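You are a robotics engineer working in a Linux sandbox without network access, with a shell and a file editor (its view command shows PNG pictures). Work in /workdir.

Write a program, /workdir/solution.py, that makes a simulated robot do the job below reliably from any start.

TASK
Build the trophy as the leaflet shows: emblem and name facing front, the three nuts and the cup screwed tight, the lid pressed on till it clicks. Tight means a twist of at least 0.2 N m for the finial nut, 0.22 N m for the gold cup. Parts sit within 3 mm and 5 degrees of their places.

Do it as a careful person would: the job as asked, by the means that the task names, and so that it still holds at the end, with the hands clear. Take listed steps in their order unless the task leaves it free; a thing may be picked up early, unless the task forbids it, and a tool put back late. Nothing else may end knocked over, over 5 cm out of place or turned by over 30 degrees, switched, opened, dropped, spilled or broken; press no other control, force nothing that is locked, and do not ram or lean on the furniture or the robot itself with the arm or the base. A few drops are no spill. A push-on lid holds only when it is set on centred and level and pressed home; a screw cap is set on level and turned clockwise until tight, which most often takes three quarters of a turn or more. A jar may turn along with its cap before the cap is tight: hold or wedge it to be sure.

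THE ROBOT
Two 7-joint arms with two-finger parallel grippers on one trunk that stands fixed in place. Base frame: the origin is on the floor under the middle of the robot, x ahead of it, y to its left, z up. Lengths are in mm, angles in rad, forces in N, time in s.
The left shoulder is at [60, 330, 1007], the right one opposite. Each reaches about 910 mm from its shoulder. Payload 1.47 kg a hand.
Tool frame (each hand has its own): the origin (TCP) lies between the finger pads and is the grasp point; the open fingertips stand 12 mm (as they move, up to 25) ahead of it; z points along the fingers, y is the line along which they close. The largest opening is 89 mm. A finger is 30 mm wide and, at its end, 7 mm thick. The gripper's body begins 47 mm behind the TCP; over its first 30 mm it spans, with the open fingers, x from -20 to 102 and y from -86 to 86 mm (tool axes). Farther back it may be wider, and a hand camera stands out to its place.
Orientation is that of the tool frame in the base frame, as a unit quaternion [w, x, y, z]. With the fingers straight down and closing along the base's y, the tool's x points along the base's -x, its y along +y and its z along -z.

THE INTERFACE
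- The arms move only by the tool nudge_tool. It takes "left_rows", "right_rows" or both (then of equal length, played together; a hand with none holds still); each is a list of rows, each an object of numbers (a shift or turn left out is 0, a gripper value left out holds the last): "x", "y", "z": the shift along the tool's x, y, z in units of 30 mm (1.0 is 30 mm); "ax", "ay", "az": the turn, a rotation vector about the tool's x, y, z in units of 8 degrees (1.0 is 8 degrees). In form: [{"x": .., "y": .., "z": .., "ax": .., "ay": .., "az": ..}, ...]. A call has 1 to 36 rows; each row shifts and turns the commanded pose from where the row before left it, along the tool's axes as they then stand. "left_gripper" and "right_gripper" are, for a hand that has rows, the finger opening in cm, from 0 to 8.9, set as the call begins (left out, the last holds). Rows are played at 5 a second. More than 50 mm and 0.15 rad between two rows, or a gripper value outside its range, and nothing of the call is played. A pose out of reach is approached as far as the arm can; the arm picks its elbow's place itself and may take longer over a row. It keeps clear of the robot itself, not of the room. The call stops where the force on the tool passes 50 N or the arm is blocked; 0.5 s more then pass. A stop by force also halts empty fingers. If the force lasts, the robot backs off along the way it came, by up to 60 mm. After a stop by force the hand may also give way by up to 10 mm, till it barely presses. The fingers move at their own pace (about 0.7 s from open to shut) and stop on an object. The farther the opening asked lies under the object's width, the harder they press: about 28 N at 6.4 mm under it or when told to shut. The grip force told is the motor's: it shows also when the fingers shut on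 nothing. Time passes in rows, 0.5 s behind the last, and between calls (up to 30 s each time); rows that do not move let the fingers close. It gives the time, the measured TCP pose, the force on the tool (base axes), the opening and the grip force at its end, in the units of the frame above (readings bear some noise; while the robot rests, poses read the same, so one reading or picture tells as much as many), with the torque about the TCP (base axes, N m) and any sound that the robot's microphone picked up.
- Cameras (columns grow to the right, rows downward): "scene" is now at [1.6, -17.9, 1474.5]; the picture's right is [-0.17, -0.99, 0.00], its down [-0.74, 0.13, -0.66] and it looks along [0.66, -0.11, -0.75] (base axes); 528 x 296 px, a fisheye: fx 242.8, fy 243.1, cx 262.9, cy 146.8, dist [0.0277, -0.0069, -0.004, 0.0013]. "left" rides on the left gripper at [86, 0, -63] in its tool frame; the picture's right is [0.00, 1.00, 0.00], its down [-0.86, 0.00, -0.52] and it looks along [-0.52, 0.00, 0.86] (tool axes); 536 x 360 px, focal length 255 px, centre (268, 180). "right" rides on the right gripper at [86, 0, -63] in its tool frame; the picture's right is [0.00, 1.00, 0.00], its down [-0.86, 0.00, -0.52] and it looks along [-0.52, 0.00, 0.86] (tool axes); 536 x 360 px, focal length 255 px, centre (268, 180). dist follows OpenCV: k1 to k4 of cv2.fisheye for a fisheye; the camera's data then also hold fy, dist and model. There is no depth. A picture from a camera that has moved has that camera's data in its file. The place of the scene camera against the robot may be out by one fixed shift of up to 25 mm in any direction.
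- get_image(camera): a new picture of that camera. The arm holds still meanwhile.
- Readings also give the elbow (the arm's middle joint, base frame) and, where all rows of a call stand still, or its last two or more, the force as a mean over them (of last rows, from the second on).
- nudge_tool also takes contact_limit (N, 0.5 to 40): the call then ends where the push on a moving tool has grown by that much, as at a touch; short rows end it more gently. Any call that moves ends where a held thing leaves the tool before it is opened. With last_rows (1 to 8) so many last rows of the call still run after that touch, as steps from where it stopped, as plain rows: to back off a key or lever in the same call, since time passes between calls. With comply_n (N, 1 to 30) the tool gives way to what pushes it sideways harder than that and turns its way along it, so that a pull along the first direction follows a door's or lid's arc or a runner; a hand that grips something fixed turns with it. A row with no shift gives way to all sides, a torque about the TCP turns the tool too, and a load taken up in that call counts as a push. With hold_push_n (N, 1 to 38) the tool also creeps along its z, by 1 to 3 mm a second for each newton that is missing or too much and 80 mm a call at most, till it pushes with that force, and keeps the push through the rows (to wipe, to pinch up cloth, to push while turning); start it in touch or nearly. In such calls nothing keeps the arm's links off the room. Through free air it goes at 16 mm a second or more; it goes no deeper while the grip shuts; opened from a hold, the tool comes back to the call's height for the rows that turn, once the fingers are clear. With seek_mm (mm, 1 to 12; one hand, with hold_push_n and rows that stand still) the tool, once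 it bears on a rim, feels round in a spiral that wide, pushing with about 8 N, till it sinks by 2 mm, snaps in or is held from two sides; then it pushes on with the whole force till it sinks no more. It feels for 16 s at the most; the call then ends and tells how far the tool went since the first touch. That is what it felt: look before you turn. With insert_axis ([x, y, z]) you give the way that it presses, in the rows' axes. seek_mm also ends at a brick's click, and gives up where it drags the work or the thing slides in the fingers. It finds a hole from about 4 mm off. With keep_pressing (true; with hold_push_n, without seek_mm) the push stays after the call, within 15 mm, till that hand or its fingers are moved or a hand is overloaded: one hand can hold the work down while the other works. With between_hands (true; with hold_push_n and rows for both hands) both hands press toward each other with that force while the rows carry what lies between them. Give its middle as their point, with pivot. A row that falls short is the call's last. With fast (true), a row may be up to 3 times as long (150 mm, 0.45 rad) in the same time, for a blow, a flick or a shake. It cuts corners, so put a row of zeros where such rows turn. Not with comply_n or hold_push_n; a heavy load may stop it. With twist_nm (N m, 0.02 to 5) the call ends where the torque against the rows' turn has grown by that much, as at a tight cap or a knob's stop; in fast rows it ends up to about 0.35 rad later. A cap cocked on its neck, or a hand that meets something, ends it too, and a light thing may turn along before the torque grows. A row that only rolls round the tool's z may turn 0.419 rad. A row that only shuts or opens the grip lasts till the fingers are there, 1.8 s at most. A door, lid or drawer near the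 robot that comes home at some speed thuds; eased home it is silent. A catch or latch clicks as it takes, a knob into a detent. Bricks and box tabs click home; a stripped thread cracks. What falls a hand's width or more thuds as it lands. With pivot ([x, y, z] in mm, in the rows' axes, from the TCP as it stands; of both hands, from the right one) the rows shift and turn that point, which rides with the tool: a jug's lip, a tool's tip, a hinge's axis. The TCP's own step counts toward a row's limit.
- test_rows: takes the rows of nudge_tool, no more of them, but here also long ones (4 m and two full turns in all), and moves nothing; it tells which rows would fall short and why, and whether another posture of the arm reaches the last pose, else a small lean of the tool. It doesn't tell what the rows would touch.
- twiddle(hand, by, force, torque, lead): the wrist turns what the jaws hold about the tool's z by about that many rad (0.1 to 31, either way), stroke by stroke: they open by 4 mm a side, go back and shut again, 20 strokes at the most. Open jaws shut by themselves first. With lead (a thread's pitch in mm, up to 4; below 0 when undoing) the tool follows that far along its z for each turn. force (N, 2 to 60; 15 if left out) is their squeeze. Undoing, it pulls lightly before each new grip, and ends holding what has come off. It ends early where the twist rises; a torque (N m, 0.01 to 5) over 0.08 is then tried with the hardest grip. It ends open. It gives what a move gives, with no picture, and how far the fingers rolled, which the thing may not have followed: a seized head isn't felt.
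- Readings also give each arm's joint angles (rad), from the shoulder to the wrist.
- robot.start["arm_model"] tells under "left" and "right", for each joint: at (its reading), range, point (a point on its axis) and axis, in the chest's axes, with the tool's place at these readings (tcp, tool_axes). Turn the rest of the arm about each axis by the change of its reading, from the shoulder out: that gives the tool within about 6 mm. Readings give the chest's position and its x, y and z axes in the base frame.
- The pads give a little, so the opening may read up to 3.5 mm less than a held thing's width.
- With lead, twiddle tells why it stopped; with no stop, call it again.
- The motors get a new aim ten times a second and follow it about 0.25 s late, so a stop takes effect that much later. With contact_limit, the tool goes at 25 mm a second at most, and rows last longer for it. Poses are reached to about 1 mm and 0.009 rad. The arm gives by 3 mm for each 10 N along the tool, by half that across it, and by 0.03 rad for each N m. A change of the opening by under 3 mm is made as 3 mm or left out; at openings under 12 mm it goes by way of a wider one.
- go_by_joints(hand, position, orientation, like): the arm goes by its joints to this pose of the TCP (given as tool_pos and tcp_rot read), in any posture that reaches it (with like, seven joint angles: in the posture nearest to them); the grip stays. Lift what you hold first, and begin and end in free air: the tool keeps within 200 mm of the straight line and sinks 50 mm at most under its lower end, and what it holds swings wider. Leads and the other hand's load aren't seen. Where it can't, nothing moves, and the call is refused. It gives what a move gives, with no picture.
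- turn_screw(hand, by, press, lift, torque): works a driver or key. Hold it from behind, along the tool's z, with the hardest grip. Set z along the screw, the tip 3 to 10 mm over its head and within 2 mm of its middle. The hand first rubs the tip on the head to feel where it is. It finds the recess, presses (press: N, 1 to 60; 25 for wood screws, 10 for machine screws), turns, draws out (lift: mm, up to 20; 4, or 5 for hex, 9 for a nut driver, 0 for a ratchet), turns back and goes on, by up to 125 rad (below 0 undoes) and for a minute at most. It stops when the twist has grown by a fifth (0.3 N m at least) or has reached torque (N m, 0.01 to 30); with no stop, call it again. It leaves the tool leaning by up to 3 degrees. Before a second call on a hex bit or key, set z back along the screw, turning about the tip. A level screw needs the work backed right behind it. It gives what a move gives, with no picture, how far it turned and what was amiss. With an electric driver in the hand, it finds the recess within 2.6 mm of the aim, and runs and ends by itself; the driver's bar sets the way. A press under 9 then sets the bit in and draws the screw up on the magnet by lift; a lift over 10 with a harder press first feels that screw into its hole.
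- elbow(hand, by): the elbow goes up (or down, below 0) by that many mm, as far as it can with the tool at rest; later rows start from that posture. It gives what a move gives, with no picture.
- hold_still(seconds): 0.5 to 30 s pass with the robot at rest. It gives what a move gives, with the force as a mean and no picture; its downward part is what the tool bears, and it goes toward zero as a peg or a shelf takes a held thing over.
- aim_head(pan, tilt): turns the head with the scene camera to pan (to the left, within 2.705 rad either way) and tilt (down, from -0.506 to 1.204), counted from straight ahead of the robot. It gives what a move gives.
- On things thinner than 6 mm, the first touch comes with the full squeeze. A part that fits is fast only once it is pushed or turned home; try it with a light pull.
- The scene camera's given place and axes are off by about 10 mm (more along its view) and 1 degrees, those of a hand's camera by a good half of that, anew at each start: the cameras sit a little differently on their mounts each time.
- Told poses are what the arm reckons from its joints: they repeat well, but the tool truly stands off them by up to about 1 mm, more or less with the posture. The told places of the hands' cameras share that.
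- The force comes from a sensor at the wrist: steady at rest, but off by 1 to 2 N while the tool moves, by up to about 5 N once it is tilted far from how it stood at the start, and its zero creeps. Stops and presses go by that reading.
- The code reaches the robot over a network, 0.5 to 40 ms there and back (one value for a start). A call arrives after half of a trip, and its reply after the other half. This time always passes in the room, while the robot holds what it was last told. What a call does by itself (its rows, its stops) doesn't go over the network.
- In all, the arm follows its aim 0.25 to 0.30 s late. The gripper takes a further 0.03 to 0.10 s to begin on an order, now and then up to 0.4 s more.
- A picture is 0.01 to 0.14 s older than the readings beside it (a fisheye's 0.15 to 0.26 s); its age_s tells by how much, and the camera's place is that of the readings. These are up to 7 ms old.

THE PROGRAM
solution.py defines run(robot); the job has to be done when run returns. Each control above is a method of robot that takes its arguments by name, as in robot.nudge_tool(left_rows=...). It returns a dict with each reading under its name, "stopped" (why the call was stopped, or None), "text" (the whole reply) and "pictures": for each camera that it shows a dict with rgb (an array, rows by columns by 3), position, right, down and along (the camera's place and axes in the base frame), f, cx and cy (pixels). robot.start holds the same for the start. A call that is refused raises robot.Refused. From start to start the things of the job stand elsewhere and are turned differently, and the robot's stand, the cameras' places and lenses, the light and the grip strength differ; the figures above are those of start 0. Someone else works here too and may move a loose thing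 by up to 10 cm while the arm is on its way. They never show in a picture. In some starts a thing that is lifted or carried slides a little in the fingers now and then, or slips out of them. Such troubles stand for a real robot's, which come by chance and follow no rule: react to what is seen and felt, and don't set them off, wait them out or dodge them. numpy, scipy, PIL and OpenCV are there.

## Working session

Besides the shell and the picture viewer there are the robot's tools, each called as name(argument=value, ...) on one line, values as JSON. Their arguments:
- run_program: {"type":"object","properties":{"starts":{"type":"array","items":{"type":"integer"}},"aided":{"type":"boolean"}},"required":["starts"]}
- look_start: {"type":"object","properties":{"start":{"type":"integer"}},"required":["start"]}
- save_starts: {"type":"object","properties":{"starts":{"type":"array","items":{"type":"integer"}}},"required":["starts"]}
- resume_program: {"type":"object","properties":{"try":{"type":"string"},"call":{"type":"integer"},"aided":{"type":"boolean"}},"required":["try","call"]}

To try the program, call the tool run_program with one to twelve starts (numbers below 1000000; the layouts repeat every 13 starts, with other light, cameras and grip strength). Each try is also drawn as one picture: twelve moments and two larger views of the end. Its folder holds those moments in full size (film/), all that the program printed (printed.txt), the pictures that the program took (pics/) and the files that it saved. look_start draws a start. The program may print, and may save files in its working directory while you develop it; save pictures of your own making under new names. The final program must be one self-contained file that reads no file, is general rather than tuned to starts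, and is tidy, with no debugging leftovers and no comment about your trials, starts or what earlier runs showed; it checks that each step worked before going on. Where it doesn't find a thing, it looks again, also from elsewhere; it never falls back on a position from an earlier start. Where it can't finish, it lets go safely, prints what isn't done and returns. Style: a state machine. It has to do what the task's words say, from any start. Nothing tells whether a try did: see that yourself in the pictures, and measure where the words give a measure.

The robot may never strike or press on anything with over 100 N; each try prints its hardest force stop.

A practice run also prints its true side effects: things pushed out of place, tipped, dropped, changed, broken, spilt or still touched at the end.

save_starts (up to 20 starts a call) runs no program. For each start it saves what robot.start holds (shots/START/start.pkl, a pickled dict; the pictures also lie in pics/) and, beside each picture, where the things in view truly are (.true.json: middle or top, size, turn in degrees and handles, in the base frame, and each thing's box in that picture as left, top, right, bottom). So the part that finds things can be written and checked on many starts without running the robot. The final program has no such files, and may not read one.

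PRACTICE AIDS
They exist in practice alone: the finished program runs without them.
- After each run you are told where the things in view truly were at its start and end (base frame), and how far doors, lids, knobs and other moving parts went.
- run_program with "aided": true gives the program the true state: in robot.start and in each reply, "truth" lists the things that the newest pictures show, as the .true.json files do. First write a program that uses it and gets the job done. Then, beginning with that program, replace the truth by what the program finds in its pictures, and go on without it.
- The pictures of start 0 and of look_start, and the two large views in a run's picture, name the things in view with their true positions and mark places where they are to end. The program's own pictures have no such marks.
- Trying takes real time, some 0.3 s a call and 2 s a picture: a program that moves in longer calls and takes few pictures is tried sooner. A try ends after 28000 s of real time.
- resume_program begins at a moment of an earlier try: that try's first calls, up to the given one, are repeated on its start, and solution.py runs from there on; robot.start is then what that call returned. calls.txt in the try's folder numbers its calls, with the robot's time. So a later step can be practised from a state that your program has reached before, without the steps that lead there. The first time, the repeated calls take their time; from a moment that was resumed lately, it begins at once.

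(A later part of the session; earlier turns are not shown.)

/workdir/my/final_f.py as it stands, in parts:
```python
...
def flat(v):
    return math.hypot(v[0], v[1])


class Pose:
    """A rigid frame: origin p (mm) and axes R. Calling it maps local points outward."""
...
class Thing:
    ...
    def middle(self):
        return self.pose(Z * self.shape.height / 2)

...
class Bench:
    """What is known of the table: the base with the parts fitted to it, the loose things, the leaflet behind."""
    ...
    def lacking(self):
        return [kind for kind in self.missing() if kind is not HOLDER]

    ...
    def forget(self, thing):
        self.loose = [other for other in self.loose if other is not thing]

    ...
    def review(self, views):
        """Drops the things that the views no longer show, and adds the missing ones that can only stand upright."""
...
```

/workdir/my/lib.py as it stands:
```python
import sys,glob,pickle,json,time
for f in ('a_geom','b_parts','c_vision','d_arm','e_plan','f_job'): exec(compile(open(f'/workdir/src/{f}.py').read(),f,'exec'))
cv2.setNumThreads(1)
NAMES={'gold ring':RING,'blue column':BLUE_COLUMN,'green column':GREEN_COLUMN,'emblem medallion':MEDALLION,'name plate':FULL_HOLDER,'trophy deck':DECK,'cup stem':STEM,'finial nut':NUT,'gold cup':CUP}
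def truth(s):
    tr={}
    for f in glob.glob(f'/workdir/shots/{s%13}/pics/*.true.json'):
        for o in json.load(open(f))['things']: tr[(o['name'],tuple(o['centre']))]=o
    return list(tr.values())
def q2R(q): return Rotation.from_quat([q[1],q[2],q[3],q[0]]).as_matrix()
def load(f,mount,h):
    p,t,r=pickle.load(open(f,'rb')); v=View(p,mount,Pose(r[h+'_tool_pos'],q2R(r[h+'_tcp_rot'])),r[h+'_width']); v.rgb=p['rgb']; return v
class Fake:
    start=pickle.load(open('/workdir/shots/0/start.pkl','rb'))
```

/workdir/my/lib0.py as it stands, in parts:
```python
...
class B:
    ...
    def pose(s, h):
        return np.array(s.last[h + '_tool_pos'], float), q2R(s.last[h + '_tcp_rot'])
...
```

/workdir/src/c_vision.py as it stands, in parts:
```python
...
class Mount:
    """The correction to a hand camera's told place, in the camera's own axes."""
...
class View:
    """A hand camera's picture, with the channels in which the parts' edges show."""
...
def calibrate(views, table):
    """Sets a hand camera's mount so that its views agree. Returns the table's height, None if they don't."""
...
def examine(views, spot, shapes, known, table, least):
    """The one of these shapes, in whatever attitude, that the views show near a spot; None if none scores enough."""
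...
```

run_program(starts=[165,166,167,168,169,170,171,172,173,174,175,176])

```text
start 165: the program ran to its end; ended at 1584 s after 836 calls; force stops 0; side effects: none; picture: runs/064_start165/film.png
truly, at the start (base frame, mm): gold ring middle [596.0, 19.0, 746.0], turned -80.0 degrees; gold ring middle [605.0, 101.0, 746.0], turned -59.0 degrees; blue column middle [746.0, 110.0, 775.0], turned -111.0 degrees; gold ring middle [601.0, 164.0, 746.0], turned -108.0 degrees; gold ring middle [703.0, 171.0, 746.0], turned -93.0 degrees; blue column middle [758.0, 174.0, 775.0], turned -113.0 degrees; gold ring middle [606.0, 300.0, 746.0], turned -95.0 degrees; gold ring middle [658.0, 235.0, 746.0], turned -66.0 degrees; green column middle [762.0, 300.0, 775.0], turned -83.0 degrees; emblem medallion middle [678.0, 323.0, 768.0], turned -93.0 degrees; name plate middle [607.0, 396.0, 763.0], turned -104.0 degrees; trophy deck middle [787.0, -233.0, 774.0], turned -99.0 degrees; cup stem middle [579.0, -224.0, 753.0], turned -84.0 degrees; green collar middle [652.0, -276.0, 745.0], turned -99.0 degrees; finial nut middle [609.0, -42.0, 753.0], turned -117.0 degrees; finial nut middle [645.0, -163.0, 753.0], turned -75.0 degrees
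truly, at the end (base frame, mm): blue column middle [605.0, -101.0, 816.0], turned -96.0 degrees; blue column middle [605.0, -1.0, 816.0], turned -99.0 degrees; gold ring middle [606.0, -1.0, 775.0], turned -93.0 degrees; name plate middle [561.0, -50.0, 786.0], turned -90.0 degrees; trophy deck middle [635.0, -50.0, 897.0], turned -90.0 degrees; cup stem middle [635.0, -50.0, 900.0], turned -71.0 degrees; finial nut middle [605.0, -1.0, 886.0], turned -151.0 degrees; finial nut middle [605.0, -101.0, 886.0], turned -133.0 degrees; gold cup middle [635.0, -50.0, 956.0], turned -169.0 degrees; cup lid middle [635.0, -50.0, 1001.0], turned -70.0 degrees; plate holder middle [608.0, 396.0, 747.0], turned -105.0 degrees
Setback: the nut left the fingers
Fitted: name plate
Fitted: medallion
Fitted: lower rear ring
Fitted: lower right ring
Setback: the ring left the fingers
Fitted: lower left ring
Fitted: rear green column
Fitted: right blue column
Fitted: left blue column
Fitted: upper rear ring
Setback: the ring left the fingers
Fitted: upper right ring
Setback: the ring left the fingers
Fitted: upper left ring
Fitted: deck
Fitted: rear nut
Fitted: right nut
Fitted: left nut
Fitted: stem
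Setback: the collar left the fingers
Fitted: collar
Fitted: cup
Fitted: lid
The trophy is built.

start 166: the program ran to its end; ended at 1133 s after 573 calls; force stops 0; side effects: none; picture: runs/064_start166/film.png
truly, at the start (base frame, mm): gold ring middle [598.0, 15.0, 746.0], turned -85.0 degrees; gold ring middle [596.0, 84.0, 746.0], turned -112.0 degrees; blue column middle [735.0, 125.0, 775.0], turned -120.0 degrees; gold ring middle [660.0, 117.0, 746.0], turned -106.0 degrees; gold ring middle [612.0, 185.0, 746.0], turned -70.0 degrees; blue column middle [796.0, 161.0, 775.0], turned -78.0 degrees; gold ring middle [586.0, 243.0, 746.0], turned -90.0 degrees; gold ring middle [689.0, 285.0, 746.0], turned -126.0 degrees; green column middle [770.0, 281.0, 775.0], turned -66.0 degrees; emblem medallion middle [778.0, 350.0, 768.0], turned -84.0 degrees; name plate middle [608.0, 392.0, 763.0], turned -72.0 degrees; trophy deck middle [755.0, -236.0, 774.0], turned -91.0 degrees; cup stem middle [583.0, -330.0, 753.0], turned -101.0 degrees; green collar middle [642.0, -292.0, 745.0], turned -99.0 degrees; finial nut middle [585.0, -165.0, 753.0], turned -114.0 degrees; finial nut middle [579.0, -219.0, 753.0], turned -100.0 degrees
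truly, at the end (base frame, mm): gold ring middle [693.0, -54.0, 857.0], turned -155.0 degrees; gold ring middle [693.0, -53.0, 775.0], turned -124.0 degrees; blue column middle [606.0, -103.0, 816.0], turned -150.0 degrees; gold ring middle [606.0, -103.0, 775.0], turned -121.0 degrees; gold ring middle [607.0, -3.0, 775.0], turned -64.0 degrees; blue column middle [606.0, -3.0, 816.0], turned -64.0 degrees; gold ring middle [606.0, -103.0, 857.0], turned -119.0 degrees; gold ring middle [606.0, -3.0, 857.0], turned -156.0 degrees; green column middle [693.0, -54.0, 816.0], turned -81.0 degrees; emblem medallion middle [634.0, -54.0, 797.0], turned -90.0 degrees; name plate middle [562.0, -53.0, 786.0], turned -90.0 degrees; trophy deck middle [635.0, -53.0, 897.0], turned -91.0 degrees; cup stem middle [635.0, -54.0, 900.0], turned -72.0 degrees; green collar middle [635.0, -53.0, 918.0], turned -70.0 degrees; finial nut middle [606.0, -3.0, 886.0], turned -145.0 degrees; finial nut middle [693.0, -54.0, 886.0], turned -96.0 degrees
Fitted: name plate
Fitted: medallion
Fitted: lower rear ring
Fitted: lower right ring
Fitted: lower left ring
Fitted: rear green column
Fitted: right blue column
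Fitted: left blue column
Fitted: upper rear ring
Fitted: upper right ring
Fitted: upper left ring
Fitted: deck
Fitted: rear nut
Fitted: right nut
Fitted: left nut
Fitted: stem
Fitted: collar
Fitted: cup
Fitted: lid
The trophy is built.

start 167: the program ran to its end; ended at 1158 s after 567 calls; force stops 0; side effects: none; picture: runs/064_start167/film.png
truly, at the start (base frame, mm): gold ring middle [622.0, 119.0, 746.0], turned -75.0 degrees; gold ring middle [584.0, 13.0, 746.0], turned -80.0 degrees; blue column middle [755.0, 140.0, 775.0], turned -73.0 degrees; gold ring middle [623.0, 184.0, 746.0], turned -99.0 degrees; gold ring middle [699.0, 126.0, 746.0], turned -101.0 degrees; blue column middle [737.0, 204.0, 775.0], turned -103.0 degrees; gold ring middle [592.0, 297.0, 746.0], turned -87.0 degrees; gold ring middle [652.0, 270.0, 746.0], turned -81.0 degrees; green column middle [741.0, 280.0, 775.0], turned -94.0 degrees; emblem medallion middle [750.0, 343.0, 768.0], turned -76.0 degrees; name plate middle [655.0, 363.0, 763.0], turned -99.0 degrees; trophy deck middle [739.0, -240.0, 774.0], turned -88.0 degrees; cup stem middle [582.0, -331.0, 753.0], turned -90.0 degrees; green collar middle [608.0, -414.0, 745.0], turned -74.0 degrees; finial nut middle [607.0, -53.0, 753.0], turned -119.0 degrees; finial nut middle [621.0, -122.0, 753.0], turned -74.0 degrees
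truly, at the end (base frame, mm): gold ring middle [693.0, -55.0, 775.0], turned -70.0 degrees; gold ring middle [607.0, -5.0, 857.0], turned -74.0 degrees; blue column middle [607.0, -4.0, 816.0], turned -59.0 degrees; gold ring middle [606.0, -105.0, 775.0], turned -110.0 degrees; gold ring middle [694.0, -55.0, 857.0], turned -116.0 degrees; blue column middle [606.0, -105.0, 816.0], turned -118.0 degrees; gold ring middle [607.0, -4.0, 775.0], turned -116.0 degrees; gold ring middle [606.0, -105.0, 857.0], turned -50.0 degrees; green column middle [694.0, -55.0, 816.0], turned -125.0 degrees; emblem medallion middle [636.0, -55.0, 797.0], turned -90.0 degrees; name plate middle [562.0, -55.0, 786.0], turned -90.0 degrees; trophy deck middle [636.0, -55.0, 897.0], turned -91.0 degrees; cup stem middle [635.0, -55.0, 900.0], turned -60.0 degrees; finial nut middle [606.0, -4.0, 886.0], turned -137.0 degrees; finial nut middle [606.0, -105.0, 886.0], turned -77.0 degrees; finial nut middle [693.0, -55.0, 886.0], turned -74.0 degrees
Fitted: name plate
Fitted: medallion
Fitted: lower rear ring
Fitted: lower right ring
Fitted: lower left ring
Fitted: rear green column
Fitted: right blue column
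Fitted: left blue column
Fitted: upper rear ring
Fitted: upper right ring
Fitted: upper left ring
Fitted: deck
Fitted: rear nut
Fitted: right nut
Fitted: left nut
Fitted: stem
Fitted: collar
Fitted: cup
Fitted: lid
The trophy is built.

start 168: the program ran to its end; ended at 1106 s after 519 calls; force stops 0; side effects: none; picture: runs/064_start168/film.png
truly, at the start (base frame, mm): gold ring middle [627.0, 113.0, 746.0], turned -122.0 degrees; gold ring middle [690.0, 105.0, 746.0], turned -75.0 degrees; blue column middle [757.0, 117.0, 775.0], turned -81.0 degrees; gold ring middle [629.0, 175.0, 746.0], turned -85.0 degrees; gold ring middle [691.0, 191.0, 746.0], turned -90.0 degrees; blue column middle [742.0, 194.0, 775.0], turned -79.0 degrees; gold ring middle [621.0, 281.0, 746.0], turned -90.0 degrees; gold ring middle [687.0, 251.0, 746.0], turned -96.0 degrees; green column middle [759.0, 286.0, 775.0], turned -91.0 degrees; emblem medallion middle [753.0, 370.0, 768.0], turned -79.0 degrees; name plate middle [616.0, 377.0, 763.0], turned -69.0 degrees; trophy deck middle [789.0, -232.0, 774.0], turned -86.0 degrees; cup stem middle [615.0, -360.0, 753.0], turned -87.0 degrees; green collar middle [620.0, -445.0, 745.0], turned -101.0 degrees; finial nut middle [642.0, -158.0, 753.0], turned -88.0 degrees; finial nut middle [640.0, -229.0, 753.0], turned -61.0 degrees
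truly, at the end (base frame, mm): gold ring middle [605.0, -104.0, 775.0], turned -98.0 degrees; gold ring middle [693.0, -53.0, 775.0], turned -95.0 degrees; blue column middle [606.0, -3.0, 816.0], turned -66.0 degrees; gold ring middle [606.0, -2.0, 775.0], turned -109.0 degrees; gold ring middle [692.0, -53.0, 857.0], turned -65.0 degrees; blue column middle [605.0, -104.0, 816.0], turned -80.0 degrees; gold ring middle [606.0, -2.0, 857.0], turned -68.0 degrees; gold ring middle [605.0, -103.0, 857.0], turned -144.0 degrees; green column middle [693.0, -53.0, 816.0], turned -76.0 degrees; emblem medallion middle [635.0, -53.0, 797.0], turned -90.0 degrees; name plate middle [562.0, -52.0, 786.0], turned -90.0 degrees; trophy deck middle [635.0, -53.0, 897.0], turned -90.0 degrees; cup stem middle [635.0, -53.0, 900.0], turned -57.0 degrees; finial nut middle [606.0, -3.0, 886.0], turned -90.0 degrees; finial nut middle [605.0, -103.0, 886.0], turned -63.0 degrees; finial nut middle [693.0, -53.0, 886.0], turned -62.0 degrees
Fitted: name plate
Fitted: medallion
Fitted: lower rear ring
Fitted: lower right ring
Fitted: lower left ring
Fitted: rear green column
Fitted: right blue column
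Fitted: left blue column
Fitted: upper rear ring
Fitted: upper right ring
Fitted: upper left ring
Fitted: deck
Fitted: rear nut
Fitted: right nut
Fitted: left nut
Fitted: stem
Fitted: collar
Fitted: cup
Fitted: lid
The trophy is built.

start 169: the program ran to its end; ended at 901 s after 547 calls; force stops 0; side effects: none; picture: runs/064_start169/film.png
truly, at the start (base frame, mm): gold ring middle [610.0, 43.0, 746.0], turned -80.0 degrees; gold ring middle [735.0, 105.0, 746.0], turned -94.0 degrees; blue column middle [805.0, 133.0, 775.0], turned -73.0 degrees; gold ring middle [643.0, 120.0, 746.0], turned -88.0 degrees; gold ring middle [604.0, 177.0, 746.0], turned -105.0 degrees; blue column middle [742.0, 160.0, 775.0], turned -92.0 degrees; gold ring middle [590.0, 259.0, 746.0], turned -96.0 degrees; gold ring middle [687.0, 255.0, 746.0], turned -69.0 degrees; green column middle [768.0, 261.0, 775.0], turned -88.0 degrees; name plate middle [665.0, 365.0, 763.0], turned -94.0 degrees; trophy deck middle [747.0, -228.0, 774.0], turned -83.0 degrees; cup stem middle [612.0, -295.0, 753.0], turned -101.0 degrees; green collar middle [675.0, -383.0, 745.0], turned -90.0 degrees; finial nut middle [596.0, -123.0, 753.0], turned -65.0 degrees; finial nut middle [594.0, -182.0, 753.0], turned -85.0 degrees; finial nut middle [592.0, -243.0, 753.0], turned -113.0 degrees
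truly, at the end (base frame, mm): gold ring middle [681.0, 181.0, 746.0], turned -62.0 degrees; gold ring middle [735.0, 105.0, 746.0], turned -94.0 degrees; blue column middle [805.0, 133.0, 775.0], turned -73.0 degrees; gold ring middle [643.0, 120.0, 746.0], turned -88.0 degrees; gold ring middle [604.0, 177.0, 746.0], turned -105.0 degrees; blue column middle [742.0, 160.0, 775.0], turned -92.0 degrees; gold ring middle [590.0, 259.0, 746.0], turned -96.0 degrees; gold ring middle [687.0, 255.0, 746.0], turned -69.0 degrees; green column middle [768.0, 261.0, 775.0], turned -88.0 degrees; emblem medallion middle [800.0, 346.0, 768.0], turned -120.0 degrees; name plate middle [665.0, 365.0, 763.0], turned -94.0 degrees; trophy deck middle [747.0, -228.0, 774.0], turned -83.0 degrees; cup stem middle [612.0, -295.0, 753.0], turned -101.0 degrees; green collar middle [675.0, -383.0, 745.0], turned -90.0 degrees; finial nut middle [666.0, -466.0, 753.0], turned -130.0 degrees; finial nut middle [712.0, -525.0, 753.0], turned -104.0 degrees
Not done: name plate, medallion, lower rear ring, lower right ring, lower left ring, rear green column, right blue column, left blue column, upper rear ring, upper right ring, upper left ring, deck, rear nut, right nut, left nut, stem, collar, cup, lid

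start 170: the program ran to its end; ended at 1230 s after 546 calls; force stops 0; side effects: none; picture: runs/064_start170/film.png
truly, at the start (base frame, mm): gold ring middle [595.0, 76.0, 746.0], turned -82.0 degrees; gold ring middle [696.0, 102.0, 746.0], turned -84.0 degrees; blue column middle [620.0, 10.0, 775.0], turned -75.0 degrees; gold ring middle [589.0, 183.0, 746.0], turned -119.0 degrees; gold ring middle [746.0, 229.0, 746.0], turned -105.0 degrees; blue column middle [754.0, 152.0, 775.0], turned -66.0 degrees; gold ring middle [659.0, 322.0, 746.0], turned -79.0 degrees; gold ring middle [686.0, 212.0, 746.0], turned -99.0 degrees; green column middle [773.0, 288.0, 775.0], turned -99.0 degrees; emblem medallion middle [746.0, 370.0, 768.0], turned -83.0 degrees; name plate middle [631.0, 416.0, 763.0], turned -71.0 degrees; trophy deck middle [743.0, -234.0, 774.0], turned -100.0 degrees; cup stem middle [607.0, -342.0, 753.0], turned -104.0 degrees; green collar middle [587.0, -443.0, 745.0], turned -92.0 degrees; finial nut middle [613.0, -156.0, 753.0], turned -103.0 degrees; finial nut middle [605.0, -222.0, 753.0], turned -85.0 degrees
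truly, at the end (base frame, mm): gold ring middle [605.0, -102.0, 775.0], turned -98.0 degrees; gold ring middle [693.0, -52.0, 775.0], turned -109.0 degrees; blue column middle [606.0, -103.0, 816.0], turned -78.0 degrees; gold ring middle [692.0, -52.0, 857.0], turned -137.0 degrees; gold ring middle [606.0, -2.0, 857.0], turned -120.0 degrees; blue column middle [606.0, -2.0, 816.0], turned -52.0 degrees; gold ring middle [605.0, -102.0, 857.0], turned -94.0 degrees; gold ring middle [606.0, -2.0, 775.0], turned -135.0 degrees; green column middle [693.0, -53.0, 816.0], turned -84.0 degrees; emblem medallion middle [635.0, -53.0, 797.0], turned -90.0 degrees; name plate middle [562.0, -52.0, 786.0], turned -90.0 degrees; trophy deck middle [635.0, -52.0, 897.0], turned -90.0 degrees; cup stem middle [635.0, -52.0, 900.0], turned -74.0 degrees; finial nut middle [606.0, -2.0, 886.0], turned -102.0 degrees; finial nut middle [693.0, -53.0, 886.0], turned -100.0 degrees; finial nut middle [605.0, -102.0, 886.0], turned -125.0 degrees
Fitted: name plate
Fitted: medallion
Fitted: lower rear ring
Fitted: lower right ring
Fitted: lower left ring
Fitted: rear green column
Fitted: right blue column
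Fitted: left blue column
Fitted: upper rear ring
Fitted: upper right ring
Fitted: upper left ring
Fitted: deck
Fitted: rear nut
Fitted: right nut
Fitted: left nut
Fitted: stem
Fitted: collar
Fitted: cup
Fitted: lid
The trophy is built.

start 171: the program ran to its end; ended at 1049 s after 520 calls; force stops 0; side effects: none; picture: runs/064_start171/film.png
truly, at the start (base frame, mm): gold ring middle [607.0, 58.0, 746.0], turned -99.0 degrees; gold ring middle [632.0, 125.0, 746.0], turned -81.0 degrees; blue column middle [750.0, 144.0, 775.0], turned -92.0 degrees; gold ring middle [695.0, 102.0, 746.0], turned -113.0 degrees; gold ring middle [638.0, 198.0, 746.0], turned -92.0 degrees; blue column middle [756.0, 192.0, 775.0], turned -90.0 degrees; gold ring middle [582.0, 211.0, 746.0], turned -93.0 degrees; gold ring middle [617.0, 285.0, 746.0], turned -78.0 degrees; green column middle [758.0, 262.0, 775.0], turned -78.0 degrees; emblem medallion middle [721.0, 357.0, 768.0], turned -88.0 degrees; name plate middle [655.0, 387.0, 763.0], turned -99.0 degrees; trophy deck middle [763.0, -230.0, 774.0], turned -101.0 degrees; cup stem middle [624.0, -361.0, 753.0], turned -79.0 degrees; green collar middle [648.0, -439.0, 745.0], turned -123.0 degrees; finial nut middle [627.0, -166.0, 753.0], turned -117.0 degrees; finial nut middle [592.0, -228.0, 753.0], turned -124.0 degrees
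truly, at the end (base frame, mm): gold ring middle [605.0, -107.0, 857.0], turned -144.0 degrees; gold ring middle [605.0, -107.0, 775.0], turned -118.0 degrees; blue column middle [605.0, -107.0, 816.0], turned -63.0 degrees; gold ring middle [692.0, -58.0, 775.0], turned -132.0 degrees; gold ring middle [692.0, -57.0, 857.0], turned -103.0 degrees; blue column middle [605.0, -7.0, 816.0], turned -166.0 degrees; gold ring middle [606.0, -7.0, 775.0], turned -102.0 degrees; gold ring middle [605.0, -7.0, 857.0], turned -107.0 degrees; green column middle [692.0, -58.0, 816.0], turned -64.0 degrees; emblem medallion middle [634.0, -57.0, 797.0], turned -91.0 degrees; name plate middle [561.0, -56.0, 786.0], turned -90.0 degrees; trophy deck middle [634.0, -57.0, 897.0], turned -90.0 degrees; cup stem middle [635.0, -57.0, 900.0], turned -50.0 degrees; finial nut middle [605.0, -7.0, 886.0], turned -108.0 degrees; finial nut middle [692.0, -57.0, 886.0], turned -92.0 degrees; finial nut middle [605.0, -107.0, 886.0], turned -70.0 degrees
Fitted: name plate
Fitted: medallion
Fitted: lower rear ring
Fitted: lower right ring
Fitted: lower left ring
Fitted: rear green column
Fitted: right blue column
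Fitted: left blue column
Fitted: upper rear ring
Fitted: upper right ring
Fitted: upper left ring
Fitted: deck
Fitted: rear nut
Fitted: right nut
Fitted: left nut
Fitted: stem
Fitted: collar
Fitted: cup
Fitted: lid
The trophy is built.

start 172: the program ran to its end; ended at 1358 s after 739 calls; force stops 0; side effects: none; picture: runs/064_start172/film.png
truly, at the start (base frame, mm): gold ring middle [607.0, 40.0, 746.0], turned -103.0 degrees; gold ring middle [659.0, 108.0, 746.0], turned -112.0 degrees; blue column middle [743.0, 123.0, 775.0], turned -110.0 degrees; gold ring middle [599.0, 121.0, 746.0], turned -98.0 degrees; gold ring middle [608.0, 197.0, 746.0], turned -74.0 degrees; blue column middle [805.0, 119.0, 775.0], turned -118.0 degrees; gold ring middle [614.0, 253.0, 746.0], turned -86.0 degrees; gold ring middle [669.0, 307.0, 746.0], turned -92.0 degrees; green column middle [765.0, 215.0, 775.0], turned -56.0 degrees; emblem medallion middle [782.0, 301.0, 768.0], turned -111.0 degrees; name plate middle [631.0, 409.0, 763.0], turned -68.0 degrees; trophy deck middle [746.0, -222.0, 774.0], turned -88.0 degrees; cup stem middle [624.0, -313.0, 753.0], turned -99.0 degrees; green collar middle [743.0, -349.0, 745.0], turned -113.0 degrees; finial nut middle [603.0, -39.0, 753.0], turned -120.0 degrees; finial nut middle [597.0, -145.0, 753.0], turned -74.0 degrees
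truly, at the end (base frame, mm): gold ring middle [693.0, -53.0, 857.0], turned 172.0 degrees; gold ring middle [606.0, -102.0, 775.0], turned -131.0 degrees; blue column middle [606.0, -102.0, 816.0], turned -141.0 degrees; gold ring middle [693.0, -52.0, 775.0], turned -100.0 degrees; gold ring middle [606.0, -2.0, 775.0], turned -37.0 degrees; blue column middle [605.0, -2.0, 816.0], turned -133.0 degrees; gold ring middle [606.0, -103.0, 857.0], turned -116.0 degrees; gold ring middle [605.0, -2.0, 857.0], turned -123.0 degrees; green column middle [693.0, -53.0, 816.0], turned -71.0 degrees; emblem medallion middle [635.0, -52.0, 797.0], turned -90.0 degrees; name plate middle [562.0, -51.0, 786.0], turned -90.0 degrees; trophy deck middle [635.0, -52.0, 897.0], turned -90.0 degrees; cup stem middle [635.0, -52.0, 900.0], turned -70.0 degrees; finial nut middle [605.0, -102.0, 886.0], turned -172.0 degrees; finial nut middle [606.0, -2.0, 886.0], turned -137.0 degrees; finial nut middle [692.0, -52.0, 886.0], turned -134.0 degrees
Setback: the nut is not where it was
Fitted: name plate
Fitted: medallion
Fitted: lower rear ring
Fitted: lower right ring
Fitted: lower left ring
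Fitted: rear green column
Fitted: right blue column
Fitted: left blue column
Fitted: upper rear ring
Fitted: upper right ring
Fitted: upper left ring
Fitted: deck
Fitted: rear nut
Fitted: right nut
Fitted: left nut
Fitted: stem
Fitted: collar
Fitted: cup
Fitted: lid
The trophy is built.

start 173: the program ran to its end; ended at 1235 s after 603 calls; force stops 0; side effects: none; picture: runs/064_start173/film.png
truly, at the start (base frame, mm): gold ring middle [629.0, 107.0, 746.0], turned -119.0 degrees; gold ring middle [686.0, 92.0, 746.0], turned -92.0 degrees; blue column middle [622.0, 36.0, 775.0], turned -80.0 degrees; gold ring middle [588.0, 180.0, 746.0], turned -81.0 degrees; gold ring middle [710.0, 180.0, 746.0], turned -83.0 degrees; blue column middle [742.0, 107.0, 775.0], turned -104.0 degrees; gold ring middle [582.0, 265.0, 746.0], turned -91.0 degrees; gold ring middle [744.0, 294.0, 746.0], turned -121.0 degrees; green column middle [761.0, 201.0, 775.0], turned -77.0 degrees; emblem medallion middle [746.0, 365.0, 768.0], turned -71.0 degrees; name plate middle [652.0, 353.0, 763.0], turned -89.0 degrees; trophy deck middle [741.0, -231.0, 774.0], turned -98.0 degrees; cup stem middle [610.0, -336.0, 753.0], turned -75.0 degrees; green collar middle [630.0, -454.0, 745.0], turned -88.0 degrees; finial nut middle [589.0, -143.0, 753.0], turned -79.0 degrees; finial nut middle [608.0, -204.0, 753.0], turned -107.0 degrees
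truly, at the end (base frame, mm): blue column middle [603.0, -4.0, 816.0], turned -65.0 degrees; blue column middle [605.0, -105.0, 816.0], turned -132.0 degrees; name plate middle [560.0, -54.0, 786.0], turned -89.0 degrees; trophy deck middle [633.0, -53.0, 897.0], turned -89.0 degrees; cup stem middle [633.0, -53.0, 900.0], turned -43.0 degrees; finial nut middle [605.0, -104.0, 886.0], turned -70.0 degrees; finial nut middle [603.0, -4.0, 886.0], turned 138.0 degrees; gold cup middle [633.0, -53.0, 956.0], turned 10.0 degrees; cup lid middle [633.0, -53.0, 1001.0], turned -56.0 degrees; plate holder middle [652.0, 353.0, 747.0], turned -89.0 degrees; leaflet middle [895.0, 317.0, 873.0], turned -91.0 degrees
Fitted: name plate
Fitted: medallion
Fitted: lower rear ring
Fitted: lower right ring
Fitted: lower left ring
Fitted: rear green column
Fitted: right blue column
Fitted: left blue column
Fitted: upper rear ring
Fitted: upper right ring
Fitted: upper left ring
Fitted: deck
Fitted: rear nut
Setback: the nut left the fingers
Fitted: right nut
Fitted: left nut
Fitted: stem
Fitted: collar
Fitted: cup
Fitted: lid
The trophy is built.

start 174: the program ran to its end; ended at 1309 s after 709 calls; force stops 0; side effects: cup nut2 on the floor; picture: runs/064_start174/film.png
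truly, at the start (base frame, mm): gold ring middle [603.0, 39.0, 746.0], turned -82.0 degrees; gold ring middle [629.0, 107.0, 746.0], turned -109.0 degrees; blue column middle [734.0, 136.0, 775.0], turned -103.0 degrees; gold ring middle [604.0, 183.0, 746.0], turned -89.0 degrees; gold ring middle [672.0, 173.0, 746.0], turned -83.0 degrees; blue column middle [745.0, 195.0, 775.0], turned -102.0 degrees; gold ring middle [616.0, 294.0, 746.0], turned -82.0 degrees; gold ring middle [614.0, 239.0, 746.0], turned -91.0 degrees; green column middle [739.0, 284.0, 775.0], turned -100.0 degrees; emblem medallion middle [698.0, 376.0, 768.0], turned -84.0 degrees; name plate middle [609.0, 385.0, 763.0], turned -110.0 degrees; trophy deck middle [782.0, -225.0, 774.0], turned -83.0 degrees; cup stem middle [628.0, -327.0, 753.0], turned -106.0 degrees; green collar middle [607.0, -445.0, 745.0], turned -96.0 degrees; finial nut middle [598.0, -131.0, 753.0], turned -113.0 degrees; finial nut middle [652.0, -179.0, 753.0], turned -93.0 degrees
truly, at the end (base frame, mm): blue column middle [607.0, -105.0, 816.0], turned -87.0 degrees; blue column middle [606.0, -4.0, 816.0], turned -87.0 degrees; gold ring middle [606.0, -4.0, 775.0], turned -45.0 degrees; name plate middle [562.0, -54.0, 786.0], turned -90.0 degrees; trophy deck middle [635.0, -54.0, 897.0], turned -90.0 degrees; cup stem middle [628.0, -327.0, 753.0], turned -106.0 degrees; green collar middle [607.0, -445.0, 745.0], turned -96.0 degrees; finial nut middle [606.0, -105.0, 886.0], turned -130.0 degrees; gold cup middle [890.0, -413.0, 773.0], turned -108.0 degrees; cup lid middle [704.0, -424.0, 758.0], turned -68.0 degrees; plate holder middle [610.0, 385.0, 747.0], turned -111.0 degrees; leaflet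 middle [924.0, 329.0, 873.0], turned -99.0 degrees
Fitted: name plate
Fitted: medallion
Fitted: lower rear ring
Setback: the fingers missed the ring
Fitted: lower right ring
Fitted: lower left ring
Fitted: rear green column
Fitted: right blue column
Fitted: left blue column
Fitted: upper rear ring
Fitted: upper right ring
Fitted: upper left ring
Fitted: deck
Setback: the nut left the fingers
Fitted: rear nut
Fitted: right nut
The left nut is not to be found, or cannot be taken where it lies.
Not done: left nut, stem, collar, cup, lid

start 175: the program ran to its end; ended at 1111 s after 541 calls; force stops 0; side effects: none; picture: runs/064_start175/film.png
truly, at the start (base frame, mm): gold ring middle [603.0, 119.0, 746.0], turned -94.0 degrees; gold ring middle [581.0, 41.0, 746.0], turned -86.0 degrees; blue column middle [752.0, 128.0, 775.0], turned -76.0 degrees; gold ring middle [618.0, 195.0, 746.0], turned -92.0 degrees; gold ring middle [682.0, 200.0, 746.0], turned -111.0 degrees; blue column middle [742.0, 202.0, 775.0], turned -79.0 degrees; gold ring middle [594.0, 271.0, 746.0], turned -87.0 degrees; gold ring middle [725.0, 310.0, 746.0], turned -69.0 degrees; green column middle [753.0, 251.0, 775.0], turned -87.0 degrees; emblem medallion middle [736.0, 372.0, 768.0], turned -99.0 degrees; name plate middle [650.0, 392.0, 763.0], turned -70.0 degrees; trophy deck middle [871.0, -214.0, 774.0], turned -87.0 degrees; cup stem middle [728.0, -258.0, 753.0], turned -85.0 degrees; green collar middle [605.0, -339.0, 745.0], turned -85.0 degrees; finial nut middle [719.0, -174.0, 753.0], turned -55.0 degrees; finial nut middle [588.0, -155.0, 753.0], turned -65.0 degrees
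truly, at the end (base frame, mm): gold ring middle [694.0, -55.0, 775.0], turned -110.0 degrees; gold ring middle [607.0, -104.0, 775.0], turned -107.0 degrees; blue column middle [607.0, -104.0, 816.0], turned -91.0 degrees; gold ring middle [608.0, -4.0, 775.0], turned -97.0 degrees; gold ring middle [695.0, -54.0, 857.0], turned -127.0 degrees; blue column middle [608.0, -4.0, 816.0], turned -50.0 degrees; gold ring middle [607.0, -104.0, 857.0], turned -131.0 degrees; gold ring middle [608.0, -3.0, 857.0], turned -68.0 degrees; green column middle [695.0, -55.0, 816.0], turned -177.0 degrees; emblem medallion middle [636.0, -54.0, 797.0], turned -90.0 degrees; name plate middle [563.0, -54.0, 786.0], turned -90.0 degrees; trophy deck middle [636.0, -54.0, 897.0], turned -91.0 degrees; cup stem middle [636.0, -54.0, 900.0], turned -55.0 degrees; green collar middle [636.0, -54.0, 918.0], turned -55.0 degrees; finial nut middle [607.0, -104.0, 886.0], turned 156.0 degrees; finial nut middle [694.0, -54.0, 886.0], turned -76.0 degrees
Fitted: name plate
Fitted: medallion
Fitted: lower rear ring
Fitted: lower right ring
Fitted: lower left ring
Fitted: rear green column
Fitted: right blue column
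Fitted: left blue column
Fitted: upper rear ring
Fitted: upper right ring
Fitted: upper left ring
Fitted: deck
Fitted: rear nut
Fitted: right nut
Fitted: left nut
Fitted: stem
Fitted: collar
Fitted: cup
Fitted: lid
The trophy is built.

start 176: the program ran to its end; ended at 1305 s after 679 calls; force stops 0; side effects: none; picture: runs/064_start176/film.png
truly, at the start (base frame, mm): gold ring middle [616.0, 108.0, 746.0], turned -76.0 degrees; gold ring middle [729.0, 113.0, 746.0], turned -81.0 degrees; blue column middle [781.0, 101.0, 775.0], turned -107.0 degrees; gold ring middle [615.0, 192.0, 746.0], turned -88.0 degrees; gold ring middle [684.0, 172.0, 746.0], turned -100.0 degrees; blue column middle [756.0, 182.0, 775.0], turned -78.0 degrees; gold ring middle [669.0, 325.0, 746.0], turned -91.0 degrees; gold ring middle [589.0, 262.0, 746.0], turned -100.0 degrees; green column middle [750.0, 249.0, 775.0], turned -122.0 degrees; emblem medallion middle [694.0, 384.0, 768.0], turned -72.0 degrees; name plate middle [603.0, 384.0, 763.0], turned -90.0 degrees; trophy deck middle [747.0, -217.0, 774.0], turned -83.0 degrees; cup stem middle [618.0, -358.0, 753.0], turned -65.0 degrees; green collar middle [688.0, -347.0, 745.0], turned -105.0 degrees; finial nut middle [615.0, -74.0, 753.0], turned -100.0 degrees; finial nut middle [591.0, -186.0, 753.0], turned -96.0 degrees
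truly, at the end (base frame, mm): blue column middle [605.0, -5.0, 816.0], turned -92.0 degrees; blue column middle [607.0, -105.0, 816.0], turned -92.0 degrees; gold ring middle [606.0, -5.0, 775.0], turned -135.0 degrees; name plate middle [563.0, -55.0, 786.0], turned -90.0 degrees; trophy deck middle [634.0, -54.0, 897.0], turned -90.0 degrees; cup stem middle [635.0, -54.0, 900.0], turned -36.0 degrees; finial nut middle [606.0, -105.0, 886.0], turned 99.0 degrees; finial nut middle [606.0, -5.0, 886.0], turned -98.0 degrees; gold cup middle [634.0, -54.0, 956.0], turned -174.0 degrees; cup lid middle [634.0, -54.0, 1001.0], turned -30.0 degrees; plate holder middle [605.0, 384.0, 747.0], turned -90.0 degrees
Fitted: name plate
Fitted: medallion
Fitted: lower rear ring
Setback: the fingers missed the ring
Fitted: lower right ring
Fitted: lower left ring
Fitted: rear green column
Fitted: right blue column
Fitted: left blue column
Fitted: upper rear ring
Fitted: upper right ring
Fitted: upper left ring
Fitted: deck
Fitted: rear nut
Fitted: right nut
Fitted: left nut
Fitted: stem
Fitted: collar
Setback: the cup left the fingers
Fitted: cup
Fitted: lid
The trophy is built.
```

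View /workdir/runs/064_start169/film.png

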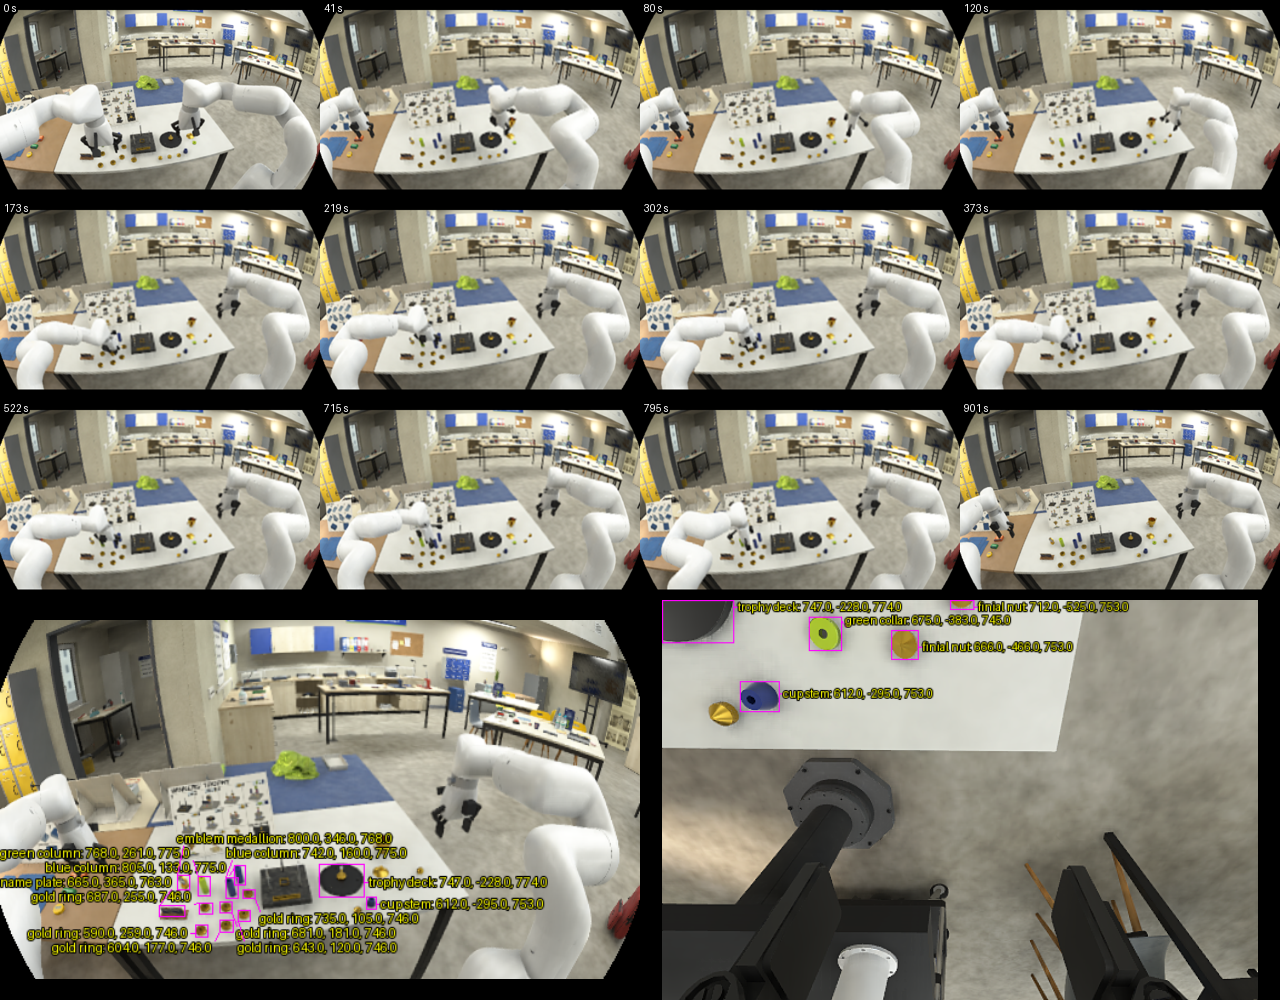

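```bash
cd /workdir && ls runs/064_start169/pics | grep json | tr '\n' ' ' | sed 's/.json//g' | cut -c1-900; echo; cat runs/064_start169/pics/$(ls runs/064_start169/pics | grep json | tail -1) | tr -d ' \n' | cut -c1-500; echo; sed -n 88,112p runs/064_start169/calls.txt | cut -c1-60 | tr '\n' ';'; echo; grep -A22 -m1 "== drag" runs/062_start156/log.txt | cut -c1-150; for s in 153 154 155 156 157 158 159 160 161 162 163 164; do echo -n "$(grep -c '== drag' runs/062_start$s/log.txt) "; done
```

```text
000_left 000_right 000_scene 005_left 007_left 010_left 012_left 015_left 017_left 021_right 024_right 026_right 029_right 031_right 033_right 036_right 051_right 053_right 056_right 058_right 074_right 076_right 079_right 083_left 097_left 100_left 104_left 108_left 121_left 125_left 128_left 132_left 145_left 149_left 152_left 156_left 169_left 172_left 176_left 179_left 192_left 196_left 199_left 202_left 215_left 219_left 222_left 225_left 238_left 241_left 245_left 248_left 261_left 264_left 267_left 271_left 284_left 287_left 290_left 293_left 306_left 309_left 312_left 316_left 328_left 331_left 335_left 338_left 350_left 354_left 357_left 360_left 373_left 376_left 379_left 382_left 395_left 398_left 401_left 404_left 417_left 420_left 423_left 426_left 439_left 442_left 445_left 448_left 461_left 464_left 467_left 470_left 483_left 486_left 489_left 492_left 504_left 508_left 51

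{"position":[662.1,276.6,908.9],"right":[0.9802,0.198,0.0064],"down":[0.1662,-0.8391,0.5179],"along":[0.1079,-0.5066,-0.8554],"f":254.8,"cx":268.0,"cy":180.0,"age_s":0.021}

88 163.2 s nudge_tool;89 165.4 s nudge_tool;90 167.1 s nudge_tool;91 168.3 s nudge_tool;92 169.4 s nudge_tool;93 170.6 s nudge_tool;94 173.3 s nudge_tool;95 174.3 s nudge_tool;96 175.7 s nudge_tool;97 176.7 s nudge_tool;98 180.4 s nudge_tool;99 180.4 s get_image;100 181.3 s nudge_tool;101 185.2 s nudge_tool;102 185.2 s get_image;103 186.1 s nudge_tool;104 190.0 s nudge_tool;105 190.1 s get_image;106 192.1 s nudge_tool;107 196.2 s nudge_tool;108 196.2 s get_image;109 197.2 s nudge_tool;110 199.6 s nudge_tool;111 201.3 s nudge_tool;112 202.5 s nudge_tool;
== drag [0]  
86 nu r rows=15 gripp=8.9 > [746.4, -27.1, 941.1] F [0.5, 0.1, -0.1] Mz 0.01 w 88.9 t 162.9 
87 picture right
    locate base 0.79/290 at [745.5 -26.4 810.5] yaw -0.2 lean 0.0 moved [-0.7 -0.3  0. ] 
88 nu r rows=20 gripp=3.2 > [671.3, -26.1, 820.1] F [0.6, 0.1, -0.2] Mz -0.01 w 32.0 t 168.5 
89 picture right
    shows base 0.86/335 at [746.6 -26.1 810.5] yaw -0.3 lean 0.0 moved [1.1 0.3 0. ] 
90 nu r rows=1 > [672.1, -25.3, 815.0] F [0.7, 0.1, -0.2] Mz 0.0 w 32.0 t 169.4 
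91 nu r rows=5 conta=6 > [672.0, -25.9, 794.9] F [0.7, 0.2, -0.2] Mz -0.02 w 32.0 t 171.0 
92 nu r rows=1 gripp=0.5 > [672.2, -25.9, 795.0] F [1.6, 0.2, -0.2] Mz 0.11 w 13.3 t 172.2 
93 nu r rows=20 > [567.1, -63.0, 798.3] F [12.0, 2.0, 0.0] Mz -0.07 w 13.3 t 176.7 
94 nu r rows=1 > [561.6, -63.6, 798.4] F [12.8, 0.5, -1.1] Mz -0.05 w 13.3 t 177.5 
95 nu r rows=1 > [561.2, -63.6, 798.4] F [13.3, -0.6, -0.8] Mz -0.03 w 13.3 t 178.2 
96 nu r rows=1 > [561.5, -63.5, 798.5] F [4.0, 1.5, -1.4] Mz -0.18 w 13.3 t 179.0 
97 nu r rows=1 gripp=3.2 > [560.5, -64.2, 798.6] F [0.8, 0.1, -0.2] Mz -0.01 w 32.0 t 180.2 
98 nu r rows=2 > [561.0, -63.8, 823.2] F [0.9, 0.2, -0.5] Mz -0.02 w 32.0 t 181.1 
99 nu r rows=3 > [560.5, -64.0, 879.6] F [0.4, 0.3, -0.4] Mz -0.01 w 32.0 t 182.3 
100 nu r rows=16 gripp=8.9 > [636.1, -56.4, 941.6] F [0.5, 0.4, -0.2] Mz 0.01 w 88.9 t 186.1 
101 picture right
    locate base 0.79/290 at [634.4 -52.1 810.5] yaw -0.2 lean 0.0 moved [-1.7  4.8  0. ] 
== choose [0]  real 242
102 nu r rows=16 > [590.1, -521.3, 1018.6] F [0.7, 0.0, -0.2] Mz -0.03 w 88.9 t 190.1 
103 nu l rows=20 gripp=8.9 > [635.0, -51.8, 941.1] F [0.1, 0.0, 1.0] Mz 0.02 w 88.9 t 194.7 
1 1 1 1 1 1 2 1 1 1 1 1 
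```

```bash
cd /workdir && grep -n "^def examine" -B62 -A48 src/c_vision.py | cut -d- -f2- | cut -c1-125; cat > my/t53.py <<'E'
import lib; from lib import *
CAM=Pose((86,0,-63),np.c_[(0,1,0),(-0.857,0,-0.515),(-0.515,0,0.857)])
def views_of(run,ns,mount,hand='left'):
    out=[]
    for n in ns:
        f=f'/workdir/runs/{run}/pics/{n:03d}_{hand}'; pic=json.load(open(f+'.json')); pic['rgb']=cv2.imread(f+'.png')[...,::-1].copy()
        tool=Pose(pic['position'],np.c_[pic['right'],pic['down'],pic['along']])@CAM.inverse
        out.append(View(pic,mount,tool,89))
    return out
if __name__=='__main__':
    run='064_start169'; m=Mount(); V=views_of(run,[5,7,10,12,15,17],m); b=Bench(); b.table=calibrate(V,740); print(b.table)
    m2=Mount(); V2=views_of(run,[21,24,26,29,31,33],m2,'right'); b.table=calibrate(V2,b.table); b.review(V+V2); print(b.table,[(t.shape.name,t.middle.round()) for t in b.loose if t.middle[1]>0])
    b.forget([t for t in b.loose if flat(t.middle-(610,43,0))<9][0])
    for ns in (100,104,108),(125,128,132),(149,152,156),(172,176,179):
        t=examine(views_of(run,ns,m),np.array([681,180,746.]),b.lacking(),b.known,b.table,0.55); print(t.shape.name,t.middle.round(1),t.pose.lean,t.bottom)
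E
cd my && python3 t53.py
```

```text
# ---------------------------------------------------------------- finding what has fallen or been moved

def coloured_solids(things):
    return [thing.pose(points) for thing in things for tint, points in thing.shape.solids
            if tint != 'dark' and thing.shape is not HOLDER]


def clues(views, known, points):
    """The places among these points at which the views agree on something coloured and unknown, the clearest first."""
    coloured, solids = coloured_solids(known), [solid for thing in known for solid in thing.solids]
    votes = np.zeros((2, len(points)))
    for view in views:
        pixels = view.project(points)
        inside = view.contains(pixels)
        columns, rows = np.round(pixels[inside]).astype(int).T
        votes[0, inside] += (view.coloured & ~view.hidden(coloured, 3))[rows, columns]
        votes[1, inside] += ~(view.coloured | view.hidden(solids))[rows, columns]
    likely = (votes[0] >= 2) & (votes[0] >= 3 * votes[1])
    points, weights, places = points[likely], (votes[0] - 1.5 * votes[1])[likely] ** 3, []
    while len(points):
        distances = np.linalg.norm((points - points[weights.argmax()]) * (1, 1, 0.5), axis=1)
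        near = distances < 30
        places.append((weights[near].sum(), np.average(points[near], 0, weights[near])))
        points, weights = points[distances > 55], weights[distances > 55]
    return [place for weight, place in sorted(places, key=lambda entry: -entry[0]) if weight > 40]


def blob_near(view, spot, covers):
    """The coloured patch that a view shows round a spot."""
    blind = view.hidden(covers, 2)
    mask = cv2.morphologyEx((view.coloured & ~blind).view(np.uint8), cv2.MORPH_CLOSE, np.ones((3, 3)))
    mask = cv2.morphologyEx(ndimage.binary_fill_holes(mask).view(np.uint8), cv2.MORPH_OPEN, np.ones((3, 3)))
    labels = ndimage.label(mask)[0]
    near = labels[view.draw([lathe((22, -10), (22, 10), at=spot)])]
    return Blob(view, np.isin(labels, near[near > 0]) & ~blind, blind)


def crossing(views, pixels):
    """The point that lies nearest to the rays through a pixel of each view."""
    across = [np.eye(3) - np.outer(ray, ray) for ray in map(View.ray, views, pixels)]
    return np.linalg.solve(sum(across), sum(A @ view.camera.p for A, view in zip(across, views)))


def attitudes(shape):
    leans = (0, 20) if shape is DECK else range(0, 91 if shape.reversible else 181, 30)
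    for lean, roll in itertools.product(leans, range(0, 180, 45) if shape.period == 180 else [0]):
        for yaw in range(0, 360, 20) if lean % 180 else range(0, 45, 15) if shape.period == 180 else [0]:
            yield turn(Z, yaw) @ turn(Y, lean) @ turn(Z, roll)


def plain_rests(thing, table):
    """The poses near the thing's in which it stands upright or lies flat."""
    shape, pose, (x, y, _) = thing.shape, thing.pose, thing.middle
    if pose.lean < 45:
        return [upright((x, y, level), pose.yaw) for level in [pose.p[2]] * int(thing.bottom > table + 4) + [table]]
    if shape.reversible and pose.lean > 70:
        return [laid(shape, np.array([x, y, table]), turn(Z, bearing(pose.R[:, 2])) @ turn(Y, 90))]
    return []


461:def examine(views, spot, shapes, known, table, least):
    """The one of these shapes, in whatever attitude, that the views show near a spot; None if none scores enough."""
    covers = coloured_solids(known)
    blobs = [blob for blob in (blob_near(view, spot, covers) for view in views) if blob.area > 60]
    if len(blobs) < 2:
        return None
    seeing = [blob.view for blob in blobs]
    centre = crossing(seeing, [blob.centre for blob in blobs])

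    def centred(thing):
        seen_at = crossing(seeing, [blob.overlap(thing)[2] for blob in blobs])
        return Thing(thing.shape, thing.pose.shifted(np.clip(centre - seen_at, -20, 20)))

    def overlap(thing):
        return np.mean([blob.overlap(thing)[0] for blob in blobs])

    def rated(thing, free):
        (share, _), = fit(views, [thing], [free], spans=(10, 7, 4, 3, 2), covers=covers)
        if thing.bottom > table + 2.5 and supports.query(thing.skin)[0].min() > 4:  # nothing floats
            thing.pose = thing.pose.shifted((table - thing.bottom) * Z)
            (share, _), = fit(views, [thing], [on_table(thing)], spans=(4, 2), covers=covers)
        return (share + overlap(thing)) / 2 - 0.03 * max(table - 2 - thing.bottom, 0), thing

    readings, supports = [], cKDTree(np.vstack([thing.skin for thing in known]))
    for shape in shapes:
        middle = np.vstack([skin(points) for points in shape.marks]).mean(0)
        trials = sorted((centred(Thing(shape, Pose(centre - R @ middle, R))) for R in attitudes(shape)), key=overlap)
        best_of_lean = {round(trial.pose.lean): trial for trial in trials[:-5]}
        readings += [rated(trial, freedom(5, 5, 5, 15, 15, 15)) for trial in [*best_of_lean.values(), *trials[-5:]]]
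    score, thing = max(readings, key=lambda reading: reading[0])
    if thing.shape.reversible and thing.pose.lean > 90:
        thing = thing.flipped(X)
    for pose in plain_rests(thing, table):
        resting = Thing(thing.shape, pose)
        if thing.shape is DECK:
            resting = best_turned(resting, {blob.view: blob.blind for blob in blobs})
        resting_score = rated(resting, on_table(resting))[0]
        if resting_score > score - 0.06:
            score, thing = resting_score, resting
    if not thing.shape.period:
        thing.pose = Pose(thing.pose.p, turn(Z, bearing(thing.pose.R[:, 2])) @ turn(Y, thing.pose.lean))
    if thing.bottom < table + 2.5:
        thing.pose = thing.pose.shifted((table - thing.bottom) * Z)
    if thing.shape.face is not None:
        thing = max(thing, thing.flipped(Z), key=lambda trial: faces_show(views, trial))
    return thing if score > least else None


def faces_show(views, thing):
740
740 [('ring', array([643., 120., 746.])), ('ring', array([687., 255., 746.])), ('ring', array([610.,  43., 746.])), ('ring', array([604., 177., 746.])), ('ring', array([590., 259., 746.])), ('green column', array([768., 261., 775.])), ('medallion', array([800., 345., 768.])), ('blue column', array([742., 160., 775.])), ('blue column', array([804., 133., 775.])), ('ring', array([735., 105., 746.])), ('plate holder', array([666., 366., 748.])), ('name plate', array([666., 366., 763.]))]
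ring [680.6 180.  747.1] 4.089427748225281 740.0
ring [680.8 179.7 746.8] 2.945087509300564 740.0
ring [680.1 179.8 746.9] 3.3542747752510844 740.0
ring [680.  180.4 746.2] 1.2251757931280276 740.0
```

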